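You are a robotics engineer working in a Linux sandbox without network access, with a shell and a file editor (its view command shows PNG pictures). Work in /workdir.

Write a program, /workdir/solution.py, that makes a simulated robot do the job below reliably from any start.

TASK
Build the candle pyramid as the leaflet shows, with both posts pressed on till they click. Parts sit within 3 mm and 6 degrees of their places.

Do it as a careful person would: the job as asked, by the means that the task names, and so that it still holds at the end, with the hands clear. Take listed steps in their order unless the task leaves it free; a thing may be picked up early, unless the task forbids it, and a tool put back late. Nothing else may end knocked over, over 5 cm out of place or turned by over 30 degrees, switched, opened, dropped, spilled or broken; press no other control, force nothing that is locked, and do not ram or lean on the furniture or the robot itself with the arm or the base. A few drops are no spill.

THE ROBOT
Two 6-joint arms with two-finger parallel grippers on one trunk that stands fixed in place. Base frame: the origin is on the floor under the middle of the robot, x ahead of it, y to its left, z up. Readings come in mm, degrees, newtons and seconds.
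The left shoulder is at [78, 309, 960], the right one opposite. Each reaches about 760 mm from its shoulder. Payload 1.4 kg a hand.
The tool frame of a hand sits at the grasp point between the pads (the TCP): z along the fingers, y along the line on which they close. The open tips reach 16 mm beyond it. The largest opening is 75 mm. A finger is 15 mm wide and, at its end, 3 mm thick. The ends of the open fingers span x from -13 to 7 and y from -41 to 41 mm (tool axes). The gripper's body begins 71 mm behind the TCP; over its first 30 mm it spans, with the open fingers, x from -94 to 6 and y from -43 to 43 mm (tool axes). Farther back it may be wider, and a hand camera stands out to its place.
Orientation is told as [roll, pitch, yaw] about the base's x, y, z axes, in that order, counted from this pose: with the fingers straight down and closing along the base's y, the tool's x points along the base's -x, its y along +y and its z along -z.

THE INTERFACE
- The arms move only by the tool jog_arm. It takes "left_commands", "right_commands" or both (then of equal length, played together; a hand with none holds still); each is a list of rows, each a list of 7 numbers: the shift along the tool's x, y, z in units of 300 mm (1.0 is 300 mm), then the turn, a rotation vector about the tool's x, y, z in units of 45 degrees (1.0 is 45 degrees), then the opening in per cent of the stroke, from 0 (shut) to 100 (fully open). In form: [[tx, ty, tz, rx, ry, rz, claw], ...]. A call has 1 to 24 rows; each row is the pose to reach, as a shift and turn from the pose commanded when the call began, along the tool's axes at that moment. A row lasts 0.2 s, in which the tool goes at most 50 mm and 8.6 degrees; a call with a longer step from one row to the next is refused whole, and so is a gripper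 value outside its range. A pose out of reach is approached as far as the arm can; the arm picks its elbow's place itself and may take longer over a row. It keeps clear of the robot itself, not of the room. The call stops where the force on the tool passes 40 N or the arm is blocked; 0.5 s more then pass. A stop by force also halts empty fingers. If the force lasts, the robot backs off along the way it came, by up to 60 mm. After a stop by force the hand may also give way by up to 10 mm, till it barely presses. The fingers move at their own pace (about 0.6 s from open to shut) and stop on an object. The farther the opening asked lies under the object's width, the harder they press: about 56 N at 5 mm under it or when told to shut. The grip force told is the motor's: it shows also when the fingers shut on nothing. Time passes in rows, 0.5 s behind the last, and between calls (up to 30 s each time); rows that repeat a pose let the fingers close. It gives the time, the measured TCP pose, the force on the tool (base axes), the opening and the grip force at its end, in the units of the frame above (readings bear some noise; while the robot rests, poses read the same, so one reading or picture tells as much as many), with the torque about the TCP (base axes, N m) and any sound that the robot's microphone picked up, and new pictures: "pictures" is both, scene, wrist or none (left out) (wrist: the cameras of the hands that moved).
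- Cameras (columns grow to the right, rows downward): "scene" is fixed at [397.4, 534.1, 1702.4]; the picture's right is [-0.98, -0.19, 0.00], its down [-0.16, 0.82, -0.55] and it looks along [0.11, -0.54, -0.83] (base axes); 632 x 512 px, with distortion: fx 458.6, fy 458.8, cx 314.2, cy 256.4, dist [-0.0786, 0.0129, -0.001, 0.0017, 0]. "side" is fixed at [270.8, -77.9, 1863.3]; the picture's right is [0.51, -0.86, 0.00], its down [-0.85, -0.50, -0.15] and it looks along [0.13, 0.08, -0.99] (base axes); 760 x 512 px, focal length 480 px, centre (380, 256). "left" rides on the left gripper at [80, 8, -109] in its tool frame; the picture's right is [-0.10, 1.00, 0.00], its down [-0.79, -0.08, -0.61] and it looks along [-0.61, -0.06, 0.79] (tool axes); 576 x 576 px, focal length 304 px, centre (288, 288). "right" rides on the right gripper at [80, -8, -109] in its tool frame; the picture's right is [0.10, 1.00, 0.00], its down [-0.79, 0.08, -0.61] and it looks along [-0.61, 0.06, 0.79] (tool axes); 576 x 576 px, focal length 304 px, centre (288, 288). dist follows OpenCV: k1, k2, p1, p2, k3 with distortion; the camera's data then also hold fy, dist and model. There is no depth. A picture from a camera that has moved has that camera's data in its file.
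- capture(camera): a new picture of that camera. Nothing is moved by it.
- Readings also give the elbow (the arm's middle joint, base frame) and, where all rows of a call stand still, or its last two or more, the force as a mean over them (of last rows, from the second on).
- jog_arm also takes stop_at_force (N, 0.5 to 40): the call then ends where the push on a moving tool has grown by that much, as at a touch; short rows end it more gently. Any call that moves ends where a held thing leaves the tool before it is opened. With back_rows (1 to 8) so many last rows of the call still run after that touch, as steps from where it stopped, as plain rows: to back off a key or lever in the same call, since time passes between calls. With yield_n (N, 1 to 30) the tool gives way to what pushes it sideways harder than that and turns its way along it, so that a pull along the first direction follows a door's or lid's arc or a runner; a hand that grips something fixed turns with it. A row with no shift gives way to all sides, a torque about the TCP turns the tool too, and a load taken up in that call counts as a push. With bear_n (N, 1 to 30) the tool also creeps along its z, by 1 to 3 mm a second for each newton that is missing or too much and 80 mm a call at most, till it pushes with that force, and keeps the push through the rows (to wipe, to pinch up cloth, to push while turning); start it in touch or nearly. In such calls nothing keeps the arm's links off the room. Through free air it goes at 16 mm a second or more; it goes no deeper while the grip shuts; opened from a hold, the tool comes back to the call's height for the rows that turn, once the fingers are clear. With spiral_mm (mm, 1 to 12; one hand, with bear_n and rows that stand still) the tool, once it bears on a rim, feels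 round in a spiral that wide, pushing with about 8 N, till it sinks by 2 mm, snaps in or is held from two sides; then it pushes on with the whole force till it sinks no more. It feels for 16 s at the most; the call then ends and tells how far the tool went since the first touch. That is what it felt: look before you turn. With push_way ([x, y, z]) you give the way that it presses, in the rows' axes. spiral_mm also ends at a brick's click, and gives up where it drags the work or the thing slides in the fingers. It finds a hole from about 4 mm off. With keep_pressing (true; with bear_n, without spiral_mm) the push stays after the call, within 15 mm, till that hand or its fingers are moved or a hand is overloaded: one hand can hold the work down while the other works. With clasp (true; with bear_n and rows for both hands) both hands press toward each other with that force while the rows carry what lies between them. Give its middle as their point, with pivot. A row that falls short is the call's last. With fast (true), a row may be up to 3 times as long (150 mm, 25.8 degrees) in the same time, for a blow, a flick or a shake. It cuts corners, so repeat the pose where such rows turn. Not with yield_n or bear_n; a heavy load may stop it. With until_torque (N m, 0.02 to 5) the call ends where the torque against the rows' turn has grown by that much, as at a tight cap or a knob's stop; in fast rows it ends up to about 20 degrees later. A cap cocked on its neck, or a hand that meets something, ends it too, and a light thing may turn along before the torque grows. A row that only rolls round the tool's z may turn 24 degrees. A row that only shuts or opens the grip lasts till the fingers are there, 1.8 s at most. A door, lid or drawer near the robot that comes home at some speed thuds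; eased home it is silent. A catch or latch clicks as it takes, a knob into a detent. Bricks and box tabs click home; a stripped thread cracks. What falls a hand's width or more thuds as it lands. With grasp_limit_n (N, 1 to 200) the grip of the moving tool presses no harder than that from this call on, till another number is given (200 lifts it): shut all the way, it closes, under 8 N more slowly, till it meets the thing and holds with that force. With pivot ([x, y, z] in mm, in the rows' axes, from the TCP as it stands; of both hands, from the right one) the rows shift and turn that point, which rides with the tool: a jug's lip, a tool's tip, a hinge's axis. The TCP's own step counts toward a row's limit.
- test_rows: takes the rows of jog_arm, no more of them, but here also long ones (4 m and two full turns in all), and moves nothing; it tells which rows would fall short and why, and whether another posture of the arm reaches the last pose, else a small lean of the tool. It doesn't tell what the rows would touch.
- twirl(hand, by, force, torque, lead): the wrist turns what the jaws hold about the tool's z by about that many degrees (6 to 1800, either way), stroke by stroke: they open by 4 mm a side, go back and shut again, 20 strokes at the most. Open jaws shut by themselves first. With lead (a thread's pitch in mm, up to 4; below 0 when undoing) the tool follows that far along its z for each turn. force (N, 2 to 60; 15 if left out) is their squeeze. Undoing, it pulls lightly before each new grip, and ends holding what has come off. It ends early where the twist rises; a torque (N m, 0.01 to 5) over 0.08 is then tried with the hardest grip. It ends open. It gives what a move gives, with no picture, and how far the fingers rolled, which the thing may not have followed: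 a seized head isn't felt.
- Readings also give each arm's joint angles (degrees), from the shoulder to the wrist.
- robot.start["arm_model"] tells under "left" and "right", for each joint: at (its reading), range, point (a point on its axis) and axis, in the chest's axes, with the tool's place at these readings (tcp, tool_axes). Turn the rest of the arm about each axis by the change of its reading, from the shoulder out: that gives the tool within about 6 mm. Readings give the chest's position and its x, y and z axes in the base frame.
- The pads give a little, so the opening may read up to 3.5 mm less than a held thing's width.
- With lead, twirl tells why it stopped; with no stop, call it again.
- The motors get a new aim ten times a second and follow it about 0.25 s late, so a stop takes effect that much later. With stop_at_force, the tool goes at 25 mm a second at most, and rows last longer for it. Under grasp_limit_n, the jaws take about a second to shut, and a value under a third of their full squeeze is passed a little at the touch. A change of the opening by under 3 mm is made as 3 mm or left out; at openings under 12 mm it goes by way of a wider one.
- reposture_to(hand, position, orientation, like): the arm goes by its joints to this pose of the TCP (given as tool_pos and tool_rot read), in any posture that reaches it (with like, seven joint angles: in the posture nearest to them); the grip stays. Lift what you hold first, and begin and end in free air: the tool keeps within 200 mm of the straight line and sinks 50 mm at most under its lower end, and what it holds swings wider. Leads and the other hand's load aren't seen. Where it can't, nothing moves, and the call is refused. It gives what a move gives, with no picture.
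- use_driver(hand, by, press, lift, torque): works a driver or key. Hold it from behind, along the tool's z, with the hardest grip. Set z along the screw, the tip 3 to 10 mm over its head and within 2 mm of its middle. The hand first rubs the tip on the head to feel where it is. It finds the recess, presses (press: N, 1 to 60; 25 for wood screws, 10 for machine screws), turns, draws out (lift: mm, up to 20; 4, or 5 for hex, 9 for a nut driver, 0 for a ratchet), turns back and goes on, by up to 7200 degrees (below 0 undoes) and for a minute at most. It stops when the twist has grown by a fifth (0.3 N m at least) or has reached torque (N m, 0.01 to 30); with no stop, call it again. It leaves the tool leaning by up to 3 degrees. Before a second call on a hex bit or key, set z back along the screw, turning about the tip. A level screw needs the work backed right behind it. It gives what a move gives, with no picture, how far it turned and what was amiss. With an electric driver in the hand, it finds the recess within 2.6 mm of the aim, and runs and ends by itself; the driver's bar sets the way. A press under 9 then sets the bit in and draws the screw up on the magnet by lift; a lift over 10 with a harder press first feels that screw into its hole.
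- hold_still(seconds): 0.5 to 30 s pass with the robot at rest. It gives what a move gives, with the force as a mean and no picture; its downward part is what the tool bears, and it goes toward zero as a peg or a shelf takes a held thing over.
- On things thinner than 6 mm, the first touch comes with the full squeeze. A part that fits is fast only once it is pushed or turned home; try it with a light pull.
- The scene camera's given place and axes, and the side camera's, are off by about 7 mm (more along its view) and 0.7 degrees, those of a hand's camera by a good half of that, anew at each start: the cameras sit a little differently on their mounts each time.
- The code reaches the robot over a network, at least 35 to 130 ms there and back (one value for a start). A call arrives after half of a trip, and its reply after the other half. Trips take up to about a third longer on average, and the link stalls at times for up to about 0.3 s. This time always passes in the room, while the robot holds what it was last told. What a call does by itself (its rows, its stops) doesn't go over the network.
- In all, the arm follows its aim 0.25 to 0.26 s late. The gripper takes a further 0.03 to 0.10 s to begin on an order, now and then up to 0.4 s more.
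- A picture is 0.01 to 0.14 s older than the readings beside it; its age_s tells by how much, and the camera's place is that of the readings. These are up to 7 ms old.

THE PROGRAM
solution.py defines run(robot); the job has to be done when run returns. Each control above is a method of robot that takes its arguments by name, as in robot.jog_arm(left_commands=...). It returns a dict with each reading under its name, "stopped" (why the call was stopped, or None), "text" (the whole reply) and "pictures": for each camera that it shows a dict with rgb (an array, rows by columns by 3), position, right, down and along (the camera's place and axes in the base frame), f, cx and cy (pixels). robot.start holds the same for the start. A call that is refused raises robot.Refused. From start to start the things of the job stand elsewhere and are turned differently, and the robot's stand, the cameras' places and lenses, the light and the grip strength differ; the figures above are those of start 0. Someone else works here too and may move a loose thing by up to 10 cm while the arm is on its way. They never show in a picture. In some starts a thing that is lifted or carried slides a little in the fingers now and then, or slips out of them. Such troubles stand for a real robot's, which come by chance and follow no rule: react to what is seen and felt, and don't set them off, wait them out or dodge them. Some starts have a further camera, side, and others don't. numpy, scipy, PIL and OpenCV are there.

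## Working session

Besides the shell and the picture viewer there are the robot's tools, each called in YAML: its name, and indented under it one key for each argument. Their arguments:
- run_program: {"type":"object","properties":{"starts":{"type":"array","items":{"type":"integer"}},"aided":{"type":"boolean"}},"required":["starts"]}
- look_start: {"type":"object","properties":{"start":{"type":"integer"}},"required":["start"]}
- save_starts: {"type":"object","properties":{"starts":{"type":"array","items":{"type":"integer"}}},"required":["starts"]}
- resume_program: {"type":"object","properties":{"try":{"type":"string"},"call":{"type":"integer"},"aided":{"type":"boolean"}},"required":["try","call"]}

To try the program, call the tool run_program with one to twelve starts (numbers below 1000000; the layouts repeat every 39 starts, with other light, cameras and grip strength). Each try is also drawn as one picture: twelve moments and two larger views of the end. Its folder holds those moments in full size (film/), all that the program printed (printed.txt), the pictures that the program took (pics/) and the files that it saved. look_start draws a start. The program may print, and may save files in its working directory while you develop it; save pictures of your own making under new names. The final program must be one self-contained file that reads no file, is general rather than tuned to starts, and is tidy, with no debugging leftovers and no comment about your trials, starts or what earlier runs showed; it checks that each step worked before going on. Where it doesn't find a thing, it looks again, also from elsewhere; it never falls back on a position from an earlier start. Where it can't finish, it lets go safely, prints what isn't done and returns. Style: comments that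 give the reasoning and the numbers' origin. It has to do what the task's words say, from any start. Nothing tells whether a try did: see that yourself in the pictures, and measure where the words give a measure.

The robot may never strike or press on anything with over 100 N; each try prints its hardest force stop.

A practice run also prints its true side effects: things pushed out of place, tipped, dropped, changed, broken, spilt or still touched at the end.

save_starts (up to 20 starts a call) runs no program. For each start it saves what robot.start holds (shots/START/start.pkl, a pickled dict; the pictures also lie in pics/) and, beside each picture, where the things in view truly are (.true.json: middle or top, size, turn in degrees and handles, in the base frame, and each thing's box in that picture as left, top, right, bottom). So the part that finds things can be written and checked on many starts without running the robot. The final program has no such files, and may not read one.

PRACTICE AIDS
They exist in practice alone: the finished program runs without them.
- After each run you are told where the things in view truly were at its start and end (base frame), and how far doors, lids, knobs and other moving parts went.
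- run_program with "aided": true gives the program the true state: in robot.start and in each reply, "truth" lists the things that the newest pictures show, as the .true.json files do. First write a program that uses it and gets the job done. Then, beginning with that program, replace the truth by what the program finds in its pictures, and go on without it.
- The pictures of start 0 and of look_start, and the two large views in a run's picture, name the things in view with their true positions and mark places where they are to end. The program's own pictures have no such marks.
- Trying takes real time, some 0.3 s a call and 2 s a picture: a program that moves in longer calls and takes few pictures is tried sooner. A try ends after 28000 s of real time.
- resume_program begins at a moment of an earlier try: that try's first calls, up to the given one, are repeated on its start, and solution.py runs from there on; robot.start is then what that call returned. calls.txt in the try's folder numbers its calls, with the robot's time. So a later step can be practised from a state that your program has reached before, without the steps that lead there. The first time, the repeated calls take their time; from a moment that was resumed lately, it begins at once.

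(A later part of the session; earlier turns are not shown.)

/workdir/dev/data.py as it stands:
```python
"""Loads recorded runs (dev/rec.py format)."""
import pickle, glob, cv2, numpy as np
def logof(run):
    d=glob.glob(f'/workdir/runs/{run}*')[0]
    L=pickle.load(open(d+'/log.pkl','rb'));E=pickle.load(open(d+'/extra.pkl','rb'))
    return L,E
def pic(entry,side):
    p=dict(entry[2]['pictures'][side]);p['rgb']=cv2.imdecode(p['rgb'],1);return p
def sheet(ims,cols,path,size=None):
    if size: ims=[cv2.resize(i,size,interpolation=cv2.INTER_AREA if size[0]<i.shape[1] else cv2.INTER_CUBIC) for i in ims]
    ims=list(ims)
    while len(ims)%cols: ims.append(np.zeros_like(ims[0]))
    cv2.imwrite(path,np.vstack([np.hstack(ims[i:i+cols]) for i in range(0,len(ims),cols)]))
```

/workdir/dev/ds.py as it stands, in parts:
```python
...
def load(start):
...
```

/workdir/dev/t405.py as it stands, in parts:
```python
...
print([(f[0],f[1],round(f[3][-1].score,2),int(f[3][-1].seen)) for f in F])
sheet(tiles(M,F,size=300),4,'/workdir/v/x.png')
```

run_program:
  starts: [473,475,476,477,480,482,487,496,498,499]
  aided: false

```text
start 473: the program ran to its end; ended at 1399 s after 799 calls; force stops 0; side effects: none; picture: runs/046_start473/film.png
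truly, at the start (base frame, mm): pyramid base middle [490.0, 61.0, 761.0], turned 89.0 degrees; brass candle cup middle [391.0, 395.0, 762.0], turned 155.0 degrees; pyramid candle middle [445.0, 415.0, 786.0], turned -90.0 degrees; brass candle cup middle [329.0, 347.0, 753.0], turned -3.0 degrees; pyramid candle middle [445.0, 355.0, 786.0], turned -90.0 degrees; brass candle cup middle [375.0, 295.0, 762.0], turned -90.0 degrees; pyramid candle middle [445.0, 295.0, 786.0], turned -90.0 degrees; brass candle cup middle [324.0, 227.0, 756.0], turned -130.0 degrees; pyramid candle middle [445.0, 235.0, 786.0], turned -90.0 degrees; turntable middle [373.0, -163.0, 769.0], turned 167.0 degrees; carol singer middle [467.0, -287.0, 775.0], turned 178.0 degrees; carol singer middle [359.0, -250.0, 775.0], turned -150.0 degrees; carol singer middle [400.0, -307.0, 775.0], turned 79.0 degrees; cross bar middle [501.0, -198.0, 758.0], turned -90.0 degrees; spindle middle [596.0, -279.0, 839.0], turned -90.0 degrees; fan wheel middle [570.0, 325.0, 768.0], turned -90.0 degrees
truly, at the end (base frame, mm): pyramid base middle [490.0, 61.0, 761.0], turned 89.0 degrees; brass candle cup middle [558.0, 4.0, 775.0], turned 110.0 degrees; pyramid candle middle [420.0, 117.0, 811.0], turned -131.0 degrees; brass candle cup middle [421.0, 117.0, 775.0], turned -41.0 degrees; pyramid candle middle [558.0, 5.0, 811.0], turned -133.0 degrees; brass candle cup middle [418.0, 7.0, 775.0], turned -122.0 degrees; pyramid candle middle [418.0, 7.0, 811.0], turned -117.0 degrees; brass candle cup middle [561.0, 114.0, 775.0], turned 122.0 degrees; pyramid candle middle [561.0, 114.0, 811.0], turned -100.0 degrees; turntable middle [490.0, 60.0, 788.0], turned -163.0 degrees; carol singer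 middle [480.0, 92.0, 801.0], turned -93.0 degrees; carol singer middle [521.0, 53.0, 801.0], turned -106.0 degrees; carol singer middle [467.0, 36.0, 801.0], turned 122.0 degrees; cross bar middle [490.0, 60.0, 921.0], turned -91.0 degrees; spindle middle [489.0, 61.0, 878.0], turned -61.0 degrees; fan wheel middle [489.0, 62.0, 972.0], turned -115.0 degrees
The fan's hub stands 1.6 mm off the pyramid's axis.
The candle pyramid is built.

start 475: the program ran to its end; ended at 1572 s after 850 calls; force stops 0; side effects: none; picture: runs/046_start475/film.png
truly, at the start (base frame, mm): pyramid base middle [516.0, 71.0, 761.0], turned -88.0 degrees; brass candle cup middle [330.0, 455.0, 753.0], turned 116.0 degrees; pyramid candle middle [448.0, 424.0, 786.0], turned -92.0 degrees; brass candle cup middle [399.0, 380.0, 762.0], turned -57.0 degrees; pyramid candle middle [447.0, 364.0, 786.0], turned -92.0 degrees; brass candle cup middle [326.0, 317.0, 756.0], turned 112.0 degrees; pyramid candle middle [445.0, 304.0, 786.0], turned -92.0 degrees; brass candle cup middle [343.0, 111.0, 753.0], turned -123.0 degrees; pyramid candle middle [443.0, 244.0, 786.0], turned -92.0 degrees; turntable middle [406.0, -150.0, 769.0], turned -89.0 degrees; carol singer middle [376.0, -243.0, 775.0], turned -89.0 degrees; carol singer middle [550.0, -88.0, 775.0], turned -113.0 degrees; carol singer middle [328.0, -253.0, 766.0], turned 171.0 degrees; cross bar middle [541.0, -237.0, 758.0], turned -76.0 degrees; spindle middle [607.0, -286.0, 839.0], turned -89.0 degrees; fan wheel middle [572.0, 382.0, 768.0], turned 6.0 degrees
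truly, at the end (base frame, mm): pyramid base middle [516.0, 71.0, 761.0], turned -88.0 degrees; brass candle cup middle [584.0, 129.0, 775.0], turned 64.0 degrees; pyramid candle middle [448.0, 14.0, 811.0], turned -101.0 degrees; brass candle cup middle [444.0, 123.0, 775.0], turned -59.0 degrees; pyramid candle middle [589.0, 18.0, 811.0], turned -131.0 degrees; brass candle cup middle [589.0, 18.0, 775.0], turned 42.0 degrees; pyramid candle middle [444.0, 123.0, 811.0], turned -119.0 degrees; brass candle cup middle [448.0, 14.0, 775.0], turned -137.0 degrees; pyramid candle middle [584.0, 129.0, 811.0], turned -102.0 degrees; turntable middle [516.0, 71.0, 788.0], turned -54.0 degrees; carol singer middle [490.0, 51.0, 801.0], turned -57.0 degrees; carol singer middle [512.0, 104.0, 801.0], turned -175.0 degrees; carol singer middle [546.0, 58.0, 801.0], turned -159.0 degrees; cross bar middle [517.0, 71.0, 921.0], turned -88.0 degrees; spindle middle [517.0, 71.0, 878.0], turned -56.0 degrees; fan wheel middle [518.0, 72.0, 972.0], turned -15.0 degrees
Looking again, as the cup is not where it was.
Looking again, as the candle has swung in the fingers.
The fan's hub stands 1.6 mm off the pyramid's axis.
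The candle pyramid is built.

start 476: the program ran to its end; ended at 1616 s after 912 calls; force stops 0; side effects: none; picture: runs/046_start476/film.png
truly, at the start (base frame, mm): pyramid base middle [486.0, 57.0, 761.0], turned -173.0 degrees; brass candle cup middle [396.0, 438.0, 762.0], turned -61.0 degrees; pyramid candle middle [471.0, 416.0, 786.0], turned -89.0 degrees; brass candle cup middle [531.0, 362.0, 762.0], turned 129.0 degrees; pyramid candle middle [472.0, 356.0, 786.0], turned -89.0 degrees; brass candle cup middle [405.0, 307.0, 762.0], turned -128.0 degrees; pyramid candle middle [474.0, 296.0, 786.0], turned -89.0 degrees; brass candle cup middle [546.0, 228.0, 762.0], turned 28.0 degrees; pyramid candle middle [475.0, 236.0, 786.0], turned -89.0 degrees; turntable middle [452.0, -147.0, 769.0], turned -90.0 degrees; carol singer middle [396.0, -311.0, 775.0], turned 15.0 degrees; carol singer middle [605.0, -253.0, 775.0], turned 70.0 degrees; carol singer middle [447.0, -319.0, 775.0], turned -104.0 degrees; cross bar middle [555.0, -205.0, 758.0], turned -90.0 degrees; spindle middle [650.0, -286.0, 839.0], turned -90.0 degrees; fan wheel middle [667.0, 379.0, 768.0], turned 5.0 degrees
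truly, at the end (base frame, mm): pyramid base middle [486.0, 57.0, 761.0], turned -173.0 degrees; brass candle cup middle [440.0, -19.0, 775.0], turned -128.0 degrees; pyramid candle middle [440.0, -20.0, 811.0], turned -142.0 degrees; brass candle cup middle [549.0, -6.0, 775.0], turned 90.0 degrees; pyramid candle middle [423.0, 119.0, 811.0], turned -129.0 degrees; brass candle cup middle [423.0, 120.0, 775.0], turned -158.0 degrees; pyramid candle middle [532.0, 133.0, 811.0], turned -111.0 degrees; brass candle cup middle [532.0, 133.0, 775.0], turned 15.0 degrees; pyramid candle middle [549.0, -6.0, 811.0], turned -109.0 degrees; turntable middle [486.0, 57.0, 788.0], turned -78.0 degrees; carol singer middle [508.0, 33.0, 801.0], turned 60.0 degrees; carol singer middle [454.0, 51.0, 801.0], turned 135.0 degrees; carol singer middle [496.0, 89.0, 801.0], turned -37.0 degrees; cross bar middle [486.0, 56.0, 921.0], turned -173.0 degrees; spindle middle [487.0, 56.0, 878.0], turned -50.0 degrees; fan wheel middle [488.0, 55.0, 972.0], turned -27.0 degrees
The fan's hub stands 2.5 mm off the pyramid's axis.
The candle pyramid is built.

start 477: the program ran to its end; ended at 1793 s after 948 calls; force stops 0; side effects: none; picture: runs/046_start477/film.png
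truly, at the start (base frame, mm): pyramid base middle [407.0, -8.0, 761.0], turned -89.0 degrees; brass candle cup middle [377.0, 408.0, 753.0], turned -117.0 degrees; pyramid candle middle [295.0, 365.0, 786.0], turned -90.0 degrees; brass candle cup middle [243.0, 368.0, 762.0], turned 51.0 degrees; pyramid candle middle [295.0, 305.0, 786.0], turned -90.0 degrees; brass candle cup middle [225.0, 245.0, 762.0], turned -90.0 degrees; pyramid candle middle [295.0, 245.0, 786.0], turned -90.0 degrees; brass candle cup middle [225.0, 185.0, 762.0], turned -90.0 degrees; pyramid candle middle [295.0, 185.0, 786.0], turned -90.0 degrees; turntable middle [252.0, -197.0, 769.0], turned -90.0 degrees; carol singer middle [331.0, -410.0, 750.0], turned -3.0 degrees; carol singer middle [405.0, -329.0, 775.0], turned -150.0 degrees; carol singer middle [268.0, -388.0, 766.0], turned 8.0 degrees; cross bar middle [355.0, -255.0, 758.0], turned -90.0 degrees; spindle middle [450.0, -336.0, 839.0], turned -90.0 degrees; fan wheel middle [426.0, 249.0, 769.0], turned -16.0 degrees
truly, at the end (base frame, mm): pyramid base middle [407.0, -8.0, 761.0], turned -89.0 degrees; brass candle cup middle [476.0, 49.0, 775.0], turned -171.0 degrees; pyramid candle middle [338.0, -64.0, 811.0], turned -156.0 degrees; brass candle cup middle [336.0, 45.0, 775.0], turned -95.0 degrees; pyramid candle middle [336.0, 45.0, 811.0], turned -127.0 degrees; brass candle cup middle [339.0, -64.0, 775.0], turned -83.0 degrees; pyramid candle middle [476.0, 49.0, 811.0], turned -102.0 degrees; brass candle cup middle [479.0, -61.0, 775.0], turned -152.0 degrees; pyramid candle middle [479.0, -62.0, 811.0], turned -126.0 degrees; turntable middle [407.0, -8.0, 788.0], turned -32.0 degrees; carol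 singer middle [440.0, -9.0, 801.0], turned 160.0 degrees; carol singer middle [392.0, 21.0, 801.0], turned 76.0 degrees; carol singer middle [390.0, -36.0, 801.0], turned 139.0 degrees; cross bar middle [407.0, -8.0, 921.0], turned -89.0 degrees; spindle middle [407.0, -7.0, 878.0], turned -42.0 degrees; fan wheel middle [408.0, -6.0, 972.0], turned -46.0 degrees
Looking again, as the turntable is not where it was.
The fan's hub stands 1.5 mm off the pyramid's axis.
The candle pyramid is built.

start 480: the program ran to its end; ended at 1841 s after 987 calls; force stops 0; side effects: none; picture: runs/046_start480/film.png
truly, at the start (base frame, mm): pyramid base middle [454.0, 53.0, 761.0], turned -90.0 degrees; brass candle cup middle [277.0, 424.0, 753.0], turned 37.0 degrees; pyramid candle middle [402.0, 415.0, 786.0], turned -90.0 degrees; brass candle cup middle [354.0, 435.0, 762.0], turned -113.0 degrees; pyramid candle middle [401.0, 355.0, 786.0], turned -90.0 degrees; brass candle cup middle [339.0, 206.0, 762.0], turned 3.0 degrees; pyramid candle middle [401.0, 295.0, 786.0], turned -90.0 degrees; brass candle cup middle [303.0, 114.0, 753.0], turned 24.0 degrees; pyramid candle middle [400.0, 235.0, 786.0], turned -90.0 degrees; turntable middle [352.0, -147.0, 769.0], turned -90.0 degrees; carol singer middle [395.0, -246.0, 775.0], turned -134.0 degrees; carol singer middle [343.0, -245.0, 775.0], turned 156.0 degrees; carol singer middle [519.0, -367.0, 749.0], turned 171.0 degrees; cross bar middle [455.0, -205.0, 758.0], turned -90.0 degrees; spindle middle [550.0, -286.0, 839.0], turned -90.0 degrees; fan wheel middle [526.0, 324.0, 768.0], turned -90.0 degrees
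truly, at the end (base frame, mm): pyramid base middle [454.0, 53.0, 761.0], turned -90.0 degrees; brass candle cup middle [385.0, 108.0, 775.0], turned -38.0 degrees; pyramid candle middle [385.0, 108.0, 811.0], turned -137.0 degrees; brass candle cup middle [385.0, -1.0, 775.0], turned -138.0 degrees; pyramid candle middle [525.0, -3.0, 811.0], turned -130.0 degrees; brass candle cup middle [525.0, 108.0, 775.0], turned 0.0 degrees; pyramid candle middle [385.0, -1.0, 811.0], turned -136.0 degrees; brass candle cup middle [524.0, -2.0, 775.0], turned -15.0 degrees; pyramid candle middle [525.0, 108.0, 811.0], turned -107.0 degrees; turntable middle [454.0, 53.0, 788.0], turned -65.0 degrees; carol singer middle [457.0, 86.0, 801.0], turned -71.0 degrees; carol singer middle [425.0, 39.0, 801.0], turned 174.0 degrees; carol singer middle [481.0, 35.0, 801.0], turned -75.0 degrees; cross bar middle [455.0, 52.0, 921.0], turned -90.0 degrees; spindle middle [455.0, 53.0, 878.0], turned -47.0 degrees; fan wheel middle [457.0, 52.0, 972.0], turned -117.0 degrees
Looking again, as the bar is not in its seat.
The fan's hub stands 1.9 mm off the pyramid's axis.
The candle pyramid is built.

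start 482: the program ran to its end; ended at 1500 s after 831 calls; force stops 0; side effects: none; picture: runs/046_start482/film.png
truly, at the start (base frame, mm): pyramid base middle [523.0, 21.0, 761.0], turned -3.0 degrees; brass candle cup middle [365.0, 382.0, 762.0], turned -12.0 degrees; pyramid candle middle [445.0, 365.0, 786.0], turned -90.0 degrees; brass candle cup middle [326.0, 183.0, 753.0], turned 96.0 degrees; pyramid candle middle [445.0, 305.0, 786.0], turned -90.0 degrees; brass candle cup middle [386.0, 231.0, 762.0], turned -112.0 degrees; pyramid candle middle [445.0, 245.0, 786.0], turned -90.0 degrees; brass candle cup middle [361.0, 99.0, 753.0], turned 125.0 degrees; pyramid candle middle [445.0, 185.0, 786.0], turned -90.0 degrees; turntable middle [376.0, -201.0, 769.0], turned -85.0 degrees; carol singer middle [396.0, -296.0, 775.0], turned -123.0 degrees; carol singer middle [490.0, -403.0, 750.0], turned -174.0 degrees; carol singer middle [447.0, -297.0, 775.0], turned -50.0 degrees; cross bar middle [493.0, -226.0, 758.0], turned 104.0 degrees; spindle middle [586.0, -323.0, 839.0], turned -85.0 degrees; fan wheel middle [570.0, 275.0, 768.0], turned -90.0 degrees
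truly, at the end (base frame, mm): pyramid base middle [523.0, 21.0, 761.0], turned -3.0 degrees; brass candle cup middle [472.0, 94.0, 775.0], turned -60.0 degrees; pyramid candle middle [465.0, -46.0, 811.0], turned -144.0 degrees; brass candle cup middle [465.0, -46.0, 775.0], turned 91.0 degrees; pyramid candle middle [472.0, 94.0, 811.0], turned -117.0 degrees; brass candle cup middle [581.0, 89.0, 775.0], turned -122.0 degrees; pyramid candle middle [582.0, 89.0, 811.0], turned -105.0 degrees; brass candle cup middle [574.0, -51.0, 775.0], turned 103.0 degrees; pyramid candle middle [574.0, -51.0, 811.0], turned -120.0 degrees; turntable middle [523.0, 21.0, 788.0], turned -60.0 degrees; carol singer middle [494.0, 5.0, 801.0], turned -87.0 degrees; carol singer middle [551.0, 5.0, 801.0], turned -29.0 degrees; carol singer middle [523.0, 54.0, 801.0], turned 20.0 degrees; cross bar middle [523.0, 22.0, 921.0], turned 177.0 degrees; spindle middle [523.0, 22.0, 878.0], turned -42.0 degrees; fan wheel middle [524.0, 22.0, 972.0], turned -112.0 degrees
The fan's hub stands 2.1 mm off the pyramid's axis.
The candle pyramid is built.

start 487: the program ran to its end; ended at 1386 s after 778 calls; force stops 0; side effects: none; picture: runs/046_start487/film.png
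truly, at the start (base frame, mm): pyramid base middle [548.0, -44.0, 761.0], turned -89.0 degrees; brass candle cup middle [449.0, 358.0, 753.0], turned -8.0 degrees; pyramid candle middle [495.0, 315.0, 786.0], turned -90.0 degrees; brass candle cup middle [431.0, 294.0, 762.0], turned -18.0 degrees; pyramid candle middle [495.0, 255.0, 786.0], turned -90.0 degrees; brass candle cup middle [375.0, 186.0, 756.0], turned 97.0 degrees; pyramid candle middle [495.0, 195.0, 786.0], turned -90.0 degrees; brass candle cup middle [567.0, 91.0, 756.0], turned 68.0 degrees; pyramid candle middle [495.0, 135.0, 786.0], turned -90.0 degrees; turntable middle [452.0, -247.0, 769.0], turned -90.0 degrees; carol singer middle [420.0, -340.0, 775.0], turned -90.0 degrees; carol singer middle [410.0, -466.0, 749.0], turned 177.0 degrees; carol singer middle [541.0, -235.0, 775.0], turned -42.0 degrees; cross bar middle [608.0, -257.0, 758.0], turned -87.0 degrees; spindle middle [650.0, -386.0, 839.0], turned -90.0 degrees; fan wheel middle [620.0, 225.0, 768.0], turned -90.0 degrees
truly, at the end (base frame, mm): pyramid base middle [548.0, -44.0, 761.0], turned -89.0 degrees; brass candle cup middle [478.0, 10.0, 775.0], turned -73.0 degrees; pyramid candle middle [479.0, -101.0, 811.0], turned -141.0 degrees; brass candle cup middle [479.0, -100.0, 775.0], turned -60.0 degrees; pyramid candle middle [618.0, 11.0, 811.0], turned -107.0 degrees; brass candle cup middle [619.0, -98.0, 775.0], turned -24.0 degrees; pyramid candle middle [478.0, 10.0, 811.0], turned -108.0 degrees; brass candle cup middle [618.0, 11.0, 775.0], turned 121.0 degrees; pyramid candle middle [620.0, -98.0, 811.0], turned -116.0 degrees; turntable middle [549.0, -44.0, 788.0], turned -75.0 degrees; carol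 singer middle [517.0, -53.0, 801.0], turned -62.0 degrees; carol singer middle [572.0, -67.0, 801.0], turned -78.0 degrees; carol singer middle [557.0, -13.0, 801.0], turned 10.0 degrees; cross bar middle [549.0, -45.0, 921.0], turned -89.0 degrees; spindle middle [549.0, -44.0, 878.0], turned -45.0 degrees; fan wheel middle [550.0, -43.0, 972.0], turned -119.0 degrees
The fan's hub stands 1.6 mm off the pyramid's axis.
The candle pyramid is built.

start 496: the program ran to its end; ended at 1557 s after 863 calls; force stops 0; side effects: none; picture: runs/046_start496/film.png
truly, at the start (base frame, mm): pyramid base middle [547.0, 59.0, 761.0], turned -96.0 degrees; brass candle cup middle [330.0, 459.0, 753.0], turned 117.0 degrees; pyramid candle middle [445.0, 415.0, 786.0], turned -90.0 degrees; brass candle cup middle [397.0, 377.0, 762.0], turned -51.0 degrees; pyramid candle middle [445.0, 355.0, 786.0], turned -90.0 degrees; brass candle cup middle [365.0, 185.0, 753.0], turned -17.0 degrees; pyramid candle middle [445.0, 295.0, 786.0], turned -90.0 degrees; brass candle cup middle [372.0, 85.0, 753.0], turned 57.0 degrees; pyramid candle middle [445.0, 235.0, 786.0], turned -90.0 degrees; turntable middle [402.0, -147.0, 769.0], turned -90.0 degrees; carol singer middle [453.0, -249.0, 775.0], turned 137.0 degrees; carol singer middle [400.0, -320.0, 775.0], turned -59.0 degrees; carol singer middle [327.0, -317.0, 766.0], turned 62.0 degrees; cross bar middle [505.0, -205.0, 758.0], turned -90.0 degrees; spindle middle [600.0, -286.0, 839.0], turned -90.0 degrees; fan wheel middle [570.0, 325.0, 768.0], turned -90.0 degrees
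truly, at the end (base frame, mm): pyramid base middle [547.0, 59.0, 761.0], turned -96.0 degrees; brass candle cup middle [472.0, 11.0, 775.0], turned 56.0 degrees; pyramid candle middle [484.0, 120.0, 811.0], turned -89.0 degrees; brass candle cup middle [484.0, 120.0, 775.0], turned -57.0 degrees; pyramid candle middle [472.0, 11.0, 811.0], turned -132.0 degrees; brass candle cup middle [611.0, -4.0, 775.0], turned -53.0 degrees; pyramid candle middle [623.0, 107.0, 811.0], turned -115.0 degrees; brass candle cup middle [623.0, 107.0, 775.0], turned 75.0 degrees; pyramid candle middle [611.0, -4.0, 811.0], turned -109.0 degrees; turntable middle [547.0, 59.0, 788.0], turned -73.0 degrees; carol singer middle [571.0, 36.0, 801.0], turned 179.0 degrees; carol singer middle [554.0, 91.0, 801.0], turned -23.0 degrees; carol singer middle [515.0, 49.0, 801.0], turned 48.0 degrees; cross bar middle [548.0, 58.0, 921.0], turned -96.0 degrees; spindle middle [548.0, 58.0, 878.0], turned -60.0 degrees; fan wheel middle [549.0, 57.0, 972.0], turned -122.0 degrees
Looking again, as a cup is missing.
The fan's hub stands 2.0 mm off the pyramid's axis.
The candle pyramid is built.

start 498: the program ran to its end; ended at 1788 s after 1012 calls; force stops 0; side effects: none; picture: runs/046_start498/film.png
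truly, at the start (base frame, mm): pyramid base middle [365.0, -36.0, 761.0], turned -88.0 degrees; brass candle cup middle [253.0, 360.0, 756.0], turned -6.0 degrees; pyramid candle middle [295.0, 315.0, 786.0], turned -90.0 degrees; brass candle cup middle [225.0, 255.0, 762.0], turned -90.0 degrees; pyramid candle middle [295.0, 255.0, 786.0], turned -90.0 degrees; brass candle cup middle [203.0, 195.0, 762.0], turned -23.0 degrees; pyramid candle middle [295.0, 195.0, 786.0], turned -90.0 degrees; brass candle cup middle [195.0, 133.0, 762.0], turned -87.0 degrees; pyramid candle middle [295.0, 135.0, 786.0], turned -90.0 degrees; turntable middle [205.0, -254.0, 769.0], turned -110.0 degrees; carol singer middle [240.0, -435.0, 766.0], turned 98.0 degrees; carol singer middle [384.0, -210.0, 775.0], turned -176.0 degrees; carol singer middle [270.0, -355.0, 775.0], turned -89.0 degrees; cross bar middle [344.0, -289.0, 758.0], turned -89.0 degrees; spindle middle [440.0, -369.0, 839.0], turned -89.0 degrees; fan wheel middle [500.0, 270.0, 768.0], turned -6.0 degrees
truly, at the end (base frame, mm): pyramid base middle [365.0, -36.0, 761.0], turned -88.0 degrees; brass candle cup middle [436.0, -90.0, 775.0], turned -149.0 degrees; pyramid candle middle [293.0, 16.0, 811.0], turned -151.0 degrees; brass candle cup middle [297.0, -93.0, 775.0], turned -89.0 degrees; pyramid candle middle [434.0, 20.0, 811.0], turned -123.0 degrees; brass candle cup middle [434.0, 20.0, 775.0], turned 62.0 degrees; pyramid candle middle [297.0, -93.0, 811.0], turned -135.0 degrees; brass candle cup middle [293.0, 16.0, 775.0], turned -100.0 degrees; pyramid candle middle [436.0, -90.0, 811.0], turned -114.0 degrees; turntable middle [365.0, -36.0, 788.0], turned -98.0 degrees; carol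 singer middle [385.0, -10.0, 801.0], turned -148.0 degrees; carol singer middle [332.0, -31.0, 801.0], turned -150.0 degrees; carol singer middle [377.0, -67.0, 801.0], turned -104.0 degrees; cross bar middle [364.0, -37.0, 921.0], turned 91.0 degrees; spindle middle [364.0, -37.0, 878.0], turned -32.0 degrees; fan wheel middle [363.0, -39.0, 972.0], turned -45.0 degrees
The fan's hub stands 3.2 mm off the pyramid's axis.
The candle pyramid is built.

start 499: the program ran to its end; ended at 1289 s after 741 calls; force stops 0; side effects: none; picture: runs/046_start499/film.png
truly, at the start (base frame, mm): pyramid base middle [521.0, 10.0, 761.0], turned -91.0 degrees; brass candle cup middle [340.0, 373.0, 756.0], turned 42.0 degrees; pyramid candle middle [462.0, 358.0, 786.0], turned -91.0 degrees; brass candle cup middle [391.0, 299.0, 762.0], turned -91.0 degrees; pyramid candle middle [461.0, 298.0, 786.0], turned -91.0 degrees; brass candle cup middle [390.0, 239.0, 762.0], turned -91.0 degrees; pyramid candle middle [460.0, 238.0, 786.0], turned -91.0 degrees; brass candle cup middle [372.0, 51.0, 753.0], turned -89.0 degrees; pyramid candle middle [460.0, 178.0, 786.0], turned -91.0 degrees; turntable middle [414.0, -247.0, 769.0], turned 91.0 degrees; carol singer middle [329.0, -289.0, 766.0], turned -120.0 degrees; carol singer middle [544.0, -172.0, 775.0], turned -140.0 degrees; carol singer middle [408.0, -354.0, 775.0], turned 84.0 degrees; cross bar middle [505.0, -255.0, 758.0], turned -90.0 degrees; spindle middle [600.0, -336.0, 839.0], turned -90.0 degrees; fan wheel middle [586.0, 267.0, 768.0], turned -91.0 degrees
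truly, at the end (base frame, mm): pyramid base middle [521.0, 10.0, 761.0], turned -91.0 degrees; brass candle cup middle [592.0, 63.0, 775.0], turned 134.0 degrees; pyramid candle middle [449.0, -44.0, 811.0], turned -136.0 degrees; brass candle cup middle [452.0, 67.0, 775.0], turned -129.0 degrees; pyramid candle middle [592.0, 63.0, 811.0], turned -113.0 degrees; brass candle cup middle [449.0, -43.0, 775.0], turned -119.0 degrees; pyramid candle middle [452.0, 67.0, 811.0], turned -110.0 degrees; brass candle cup middle [590.0, -47.0, 775.0], turned -112.0 degrees; pyramid candle middle [590.0, -47.0, 811.0], turned -113.0 degrees; turntable middle [521.0, 10.0, 788.0], turned 105.0 degrees; carol singer middle [513.0, -22.0, 801.0], turned -74.0 degrees; carol singer middle [497.0, 33.0, 801.0], turned -167.0 degrees; carol singer middle [546.0, -11.0, 785.0], turned 155.0 degrees; cross bar middle [521.0, 10.0, 921.0], turned -91.0 degrees; spindle middle [521.0, 11.0, 878.0], turned -55.0 degrees; fan wheel middle [522.0, 11.0, 972.0], turned -117.0 degrees
The fan's hub stands 1.7 mm off the pyramid's axis.
The candle pyramid is built.
```

```bash
cd /workdir; ls runs/046_start499; ls runs/046_start499/pics | wc -l; ls runs/046_start499/pics | head -5; head -5 runs/046_start499/calls.txt; grep -n "grasp_limit" runs/046_start499/calls.txt | cut -c1-120 | head -50
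```

```text
calls.txt
film
film.png
pics
printed.txt
solution.py
448
000_left.json
000_left.png
000_right.json
000_right.png
000_scene.json
1 2.4 s jog_arm
2 3.2 s reposture_to
3 3.9 s reposture_to
4 8.1 s jog_arm
5 8.2 s capture
```

View /workdir/runs/046_start499/film.png

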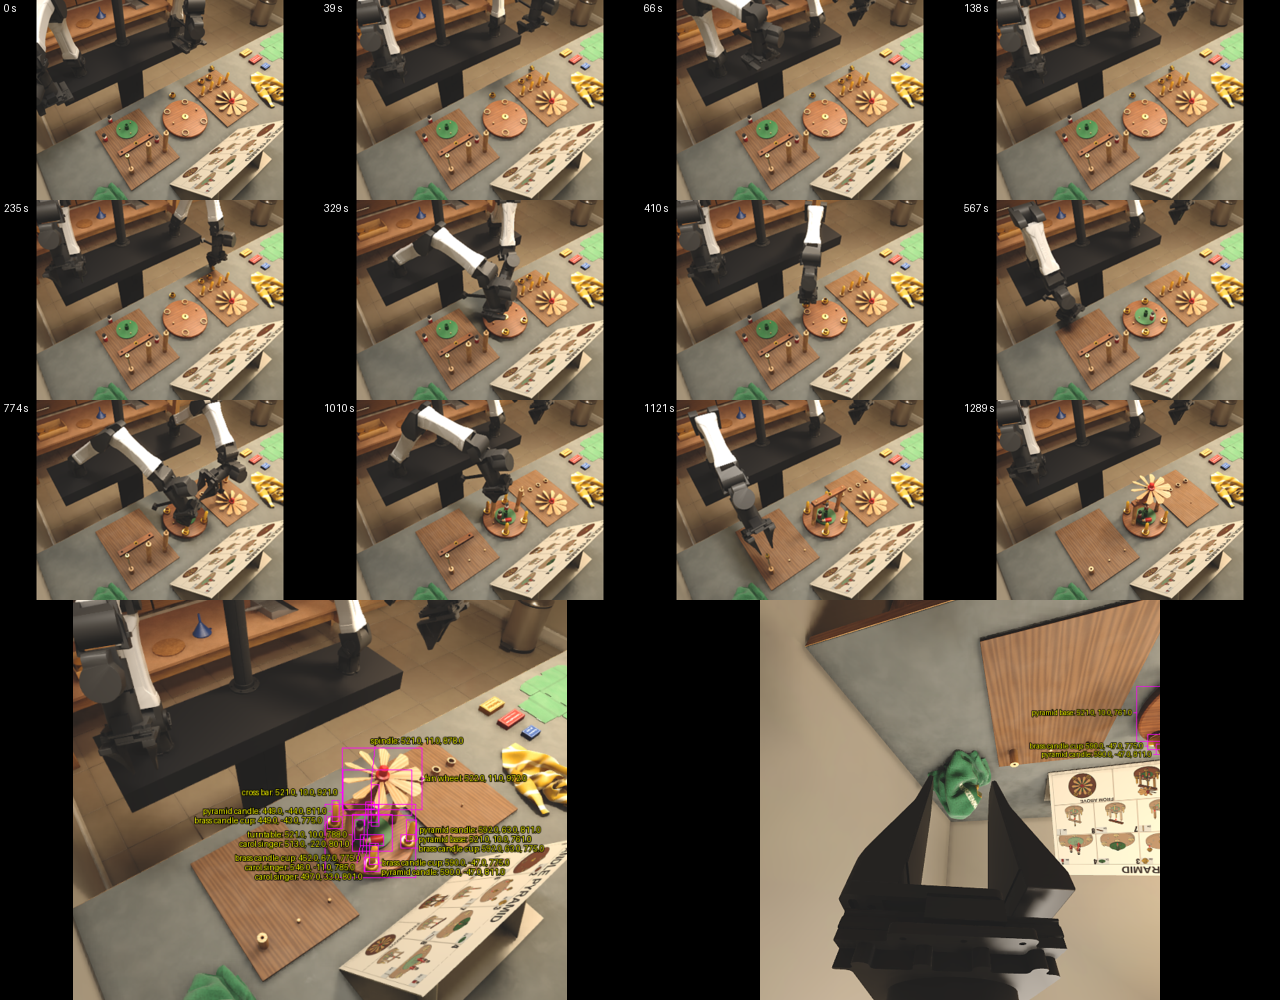

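```bash
cd /workdir; ls runs/046_start499/pics/*.png | sed 's/.*\///' | tr '\n' ' ' | cut -c1-3200; cat runs/046_start499/pics/100_*.json | head -c 900; echo; grep capture runs/046_start499/calls.txt | awk '{printf "%s:%s ",$1,$2}' | cut -c1-3000
```

```text
000_left.png 000_right.png 000_scene.png 000_side.png 006_left.png 008_left.png 011_left.png 013_left.png 016_left.png 018_left.png 021_left.png 025_left.png 028_left.png 032_right.png 034_right.png 037_right.png 039_right.png 042_right.png 044_right.png 047_right.png 051_right.png 054_right.png 057_right.png 059_right.png 062_right.png 064_right.png 067_right.png 069_right.png 073_left.png 076_left.png 078_left.png 081_left.png 086_left.png 088_left.png 092_left.png 096_left.png 100_left.png 103_left.png 115_left.png 116_right.png 119_left.png 120_right.png 123_left.png 124_right.png 136_left.png 137_right.png 143_right.png 147_right.png 157_right.png 158_left.png 161_right.png 162_left.png 164_right.png 165_left.png 173_right.png 174_left.png 181_left.png 184_left.png 194_left.png 195_right.png 199_left.png 200_right.png 202_left.png 203_right.png 211_left.png 212_right.png 219_left.png 222_left.png 232_left.png 233_right.png 236_left.png 237_right.png 239_left.png 240_right.png 249_left.png 250_right.png 256_right.png 259_right.png 269_right.png 270_left.png 273_right.png 274_left.png 276_right.png 277_left.png 286_right.png 287_left.png 294_right.png 297_right.png 307_right.png 308_left.png 311_right.png 312_left.png 314_right.png 315_left.png 325_right.png 326_left.png 332_right.png 335_right.png 345_right.png 346_left.png 349_right.png 350_left.png 352_right.png 353_left.png 363_right.png 364_left.png 370_right.png 373_right.png 383_right.png 384_left.png 387_right.png 388_left.png 390_right.png 391_left.png 403_right.png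 404_left.png 410_left.png 413_left.png 422_left.png 423_right.png 426_left.png 427_right.png 429_left.png 430_right.png 442_left.png 443_right.png 450_right.png 453_right.png 463_right.png 464_left.png 467_right.png 468_left.png 470_right.png 471_left.png 481_right.png 482_left.png 488_left.png 491_left.png 500_left.png 501_right.png 504_left.png 505_right.png 507_left.png 508_right.png 519_left.png 520_right.png 526_left.png 529_left.png 539_left.png 540_right.png 543_left.png 544_right.png 546_left.png 547_right.png 552_left.png 553_right.png 555_left.png 556_right.png 560_left.png 561_right.png 563_left.png 564_right.png 573_left.png 574_right.png 581_right.png 584_right.png 593_right.png 594_left.png 598_right.png 599_left.png 601_right.png 602_left.png 613_right.png 614_left.png 620_right.png 623_right.png 632_right.png 633_left.png 636_right.png 637_left.png 639_right.png 640_left.png 655_right.png 656_left.png 664_right.png 667_right.png 676_right.png 677_left.png 680_right.png 681_left.png 683_right.png 684_left.png 692_right.png 693_left.png 699_right.png 702_right.png 711_right.png 712_left.png 715_right.png 716_left.png 718_right.png 719_left.png 725_right.png 726_left.png 728_right.png 729_left.png 731_right.png 732_left.png 736_right.png 737_left.png 742_left.png 745_left.png 753_left.png 754_right.png 757_left.png 758_right.png 760_left.png 761_right.png 773_left.png 774_right.png 777_left.png 781_right.png 785_left.png 790_right.png 
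{"position": [218.9, 395.5, 891.0], "right": [0.2135, 0.9762, 0.0375], "down": [0.557, -0.1532, 0.8164], "along": [0.8026, -0.1534, -0.5764], "f": 303.6, "cx": 288.0, "cy": 288.0, "age_s": 0.027}
5:8.2 7:11.7 9:14.0 11:17.1 13:19.6 15:23.9 17:28.4 20:34.8 22:39.5 25:45.6 27:49.1 29:51.4 31:54.4 33:56.9 35:61.2 37:65.7 40:72.2 42:76.8 44:112.3 46:116.3 48:120.8 50:125.5 52:129.4 54:134.3 57:141.7 59:145.5 61:150.6 63:154.7 67:164.5 69:168.8 72:204.2 76:212.2 79:227.5 82:230.8 92:256.6 93:256.7 96:259.9 97:260.0 99:261.6 100:261.7 111:275.4 112:275.5 118:288.8 121:292.1 130:311.5 131:311.6 134:314.6 135:314.7 137:316.6 138:316.7 146:326.0 147:326.1 153:341.4 156:344.7 165:364.7 166:364.8 169:368.5 170:368.6 172:370.6 173:370.6 181:380.0 182:380.1 188:394.1 191:397.3 200:418.2 201:418.3 204:421.6 205:421.7 207:423.7 208:423.8 216:433.1 217:433.2 223:446.4 226:449.7 235:470.4 236:470.5 239:474.4 240:474.5 242:477.3 243:477.4 251:486.4 252:486.5 259:502.5 262:506.0 271:528.5 272:528.6 275:532.2 276:532.3 278:534.5 279:534.6 288:546.2 289:546.3 295:561.4 298:565.4 307:588.1 308:588.2 311:591.2 312:591.3 314:593.5 315:593.6 324:605.1 325:605.2 331:620.0 334:623.2 343:645.3 344:645.4 347:649.0 348:649.1 350:651.2 351:651.3 362:666.2 363:666.3 369:682.9 372:686.1 380:705.9 381:706.0 384:709.3 385:709.3 387:711.2 388:711.3 400:726.8 401:726.9 407:740.5 410:744.2 420:767.2 421:767.2 424:770.4 425:770.5 427:772.6 428:772.7 437:783.7 438:783.8 444:800.0 447:803.6 455:822.5 456:822.6 459:825.7 460:825.8 462:827.5 463:827.5 474:841.3 475:841.4 481:855.8 484:859.0 493:880.6 494:880.8 497:884.4 498:884.5 500:886.4 501:886.5 506:892.4 507:892.5 509:894.6 510:894.7 514:902.9 515:903.0 517:905.1 518:905.2 526:915.1 527:915.2 534:929.9 537:934.0 546:955.9 547:956.0 550:960.7 551:960.8 553:962.4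 554:962.5 565:979.9 566:980.0 572:994.1 575:998.2 583:1018.3 584:1018.4 587:1023.0 588:1023.0 590:1024.7 591:1024.8 606:1049.8 607:1049.8 614:1069.5 617:1072.3 626:1093.3 627:1093.4 630:1096.6 631:1096.6 633:1098.3 634:1098.3 642:1108.2 643:1108.3 648:1121.1 651:1124.7 660:1146.3 661:1146.4 664:1150.2 665:1150.3 667:1153.0 668:1153.1 674:1164.2 675:1164.3 677:1166.5 678:1166.6 680:1170.3 681:1170.5 685:1175.9 686:1176.0 690:1187.9 693:1190.8 701:1209.8 702:1209.8 705:1213.9 706:1214.0 708:1216.7 709:1216.8 721:1233.7 722:1233.8 725:1241.1 728:1251.7 732:1263.8 737:1278.0 
```

```bash
cd /workdir/dev; cat > cs.py <<'E'
"""cs.py RUN x,y,z half_mm cols names... : crops of the program's pictures around a point"""
import sys,glob,json,cv2,numpy as np
from data import sheet
d=sorted(glob.glob('/workdir/runs/'+sys.argv[1]+'*'),key=len)[0];p=np.array(sys.argv[2].split(','),float);half=float(sys.argv[3]);cols=int(sys.argv[4]);ims=[];S=1280//cols
for n in sys.argv[5:]:
    for f in sorted(glob.glob(f'{d}/pics/{int(n):03d}_*.png')):
        c=json.load(open(f[:-3]+'json'));v=p-c['position'];z=v@c['along'];u=np.array([v@c['right'],v@c['down']])/z*c['f']+288;k=S/(2*half/z*c['f'])
        im=cv2.warpAffine(cv2.imread(f),np.array([[k,0,S/2-k*u[0]],[0,k,S/2-k*u[1]]]),(S,S),flags=cv2.INTER_CUBIC)
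        cv2.putText(im,f.split('/')[-1][:-4],(3,14),0,.45,(255,255,255),1,cv2.LINE_AA);ims.append(im)
while len(ims)%cols: ims.append(0*ims[0])
cv2.imwrite('/workdir/v/x.png',np.vstack([np.hstack(ims[i:i+cols]) for i in range(0,len(ims),cols)]))
E
python cs.py 046_start499 521,10,795 75 5 307 308 314 315 325 326 345 346 352 353 363 364 383 384 390 391 403 404 422 423 442 443 481 482 519 520 573 574 785 790
```

```text
(no output)
```

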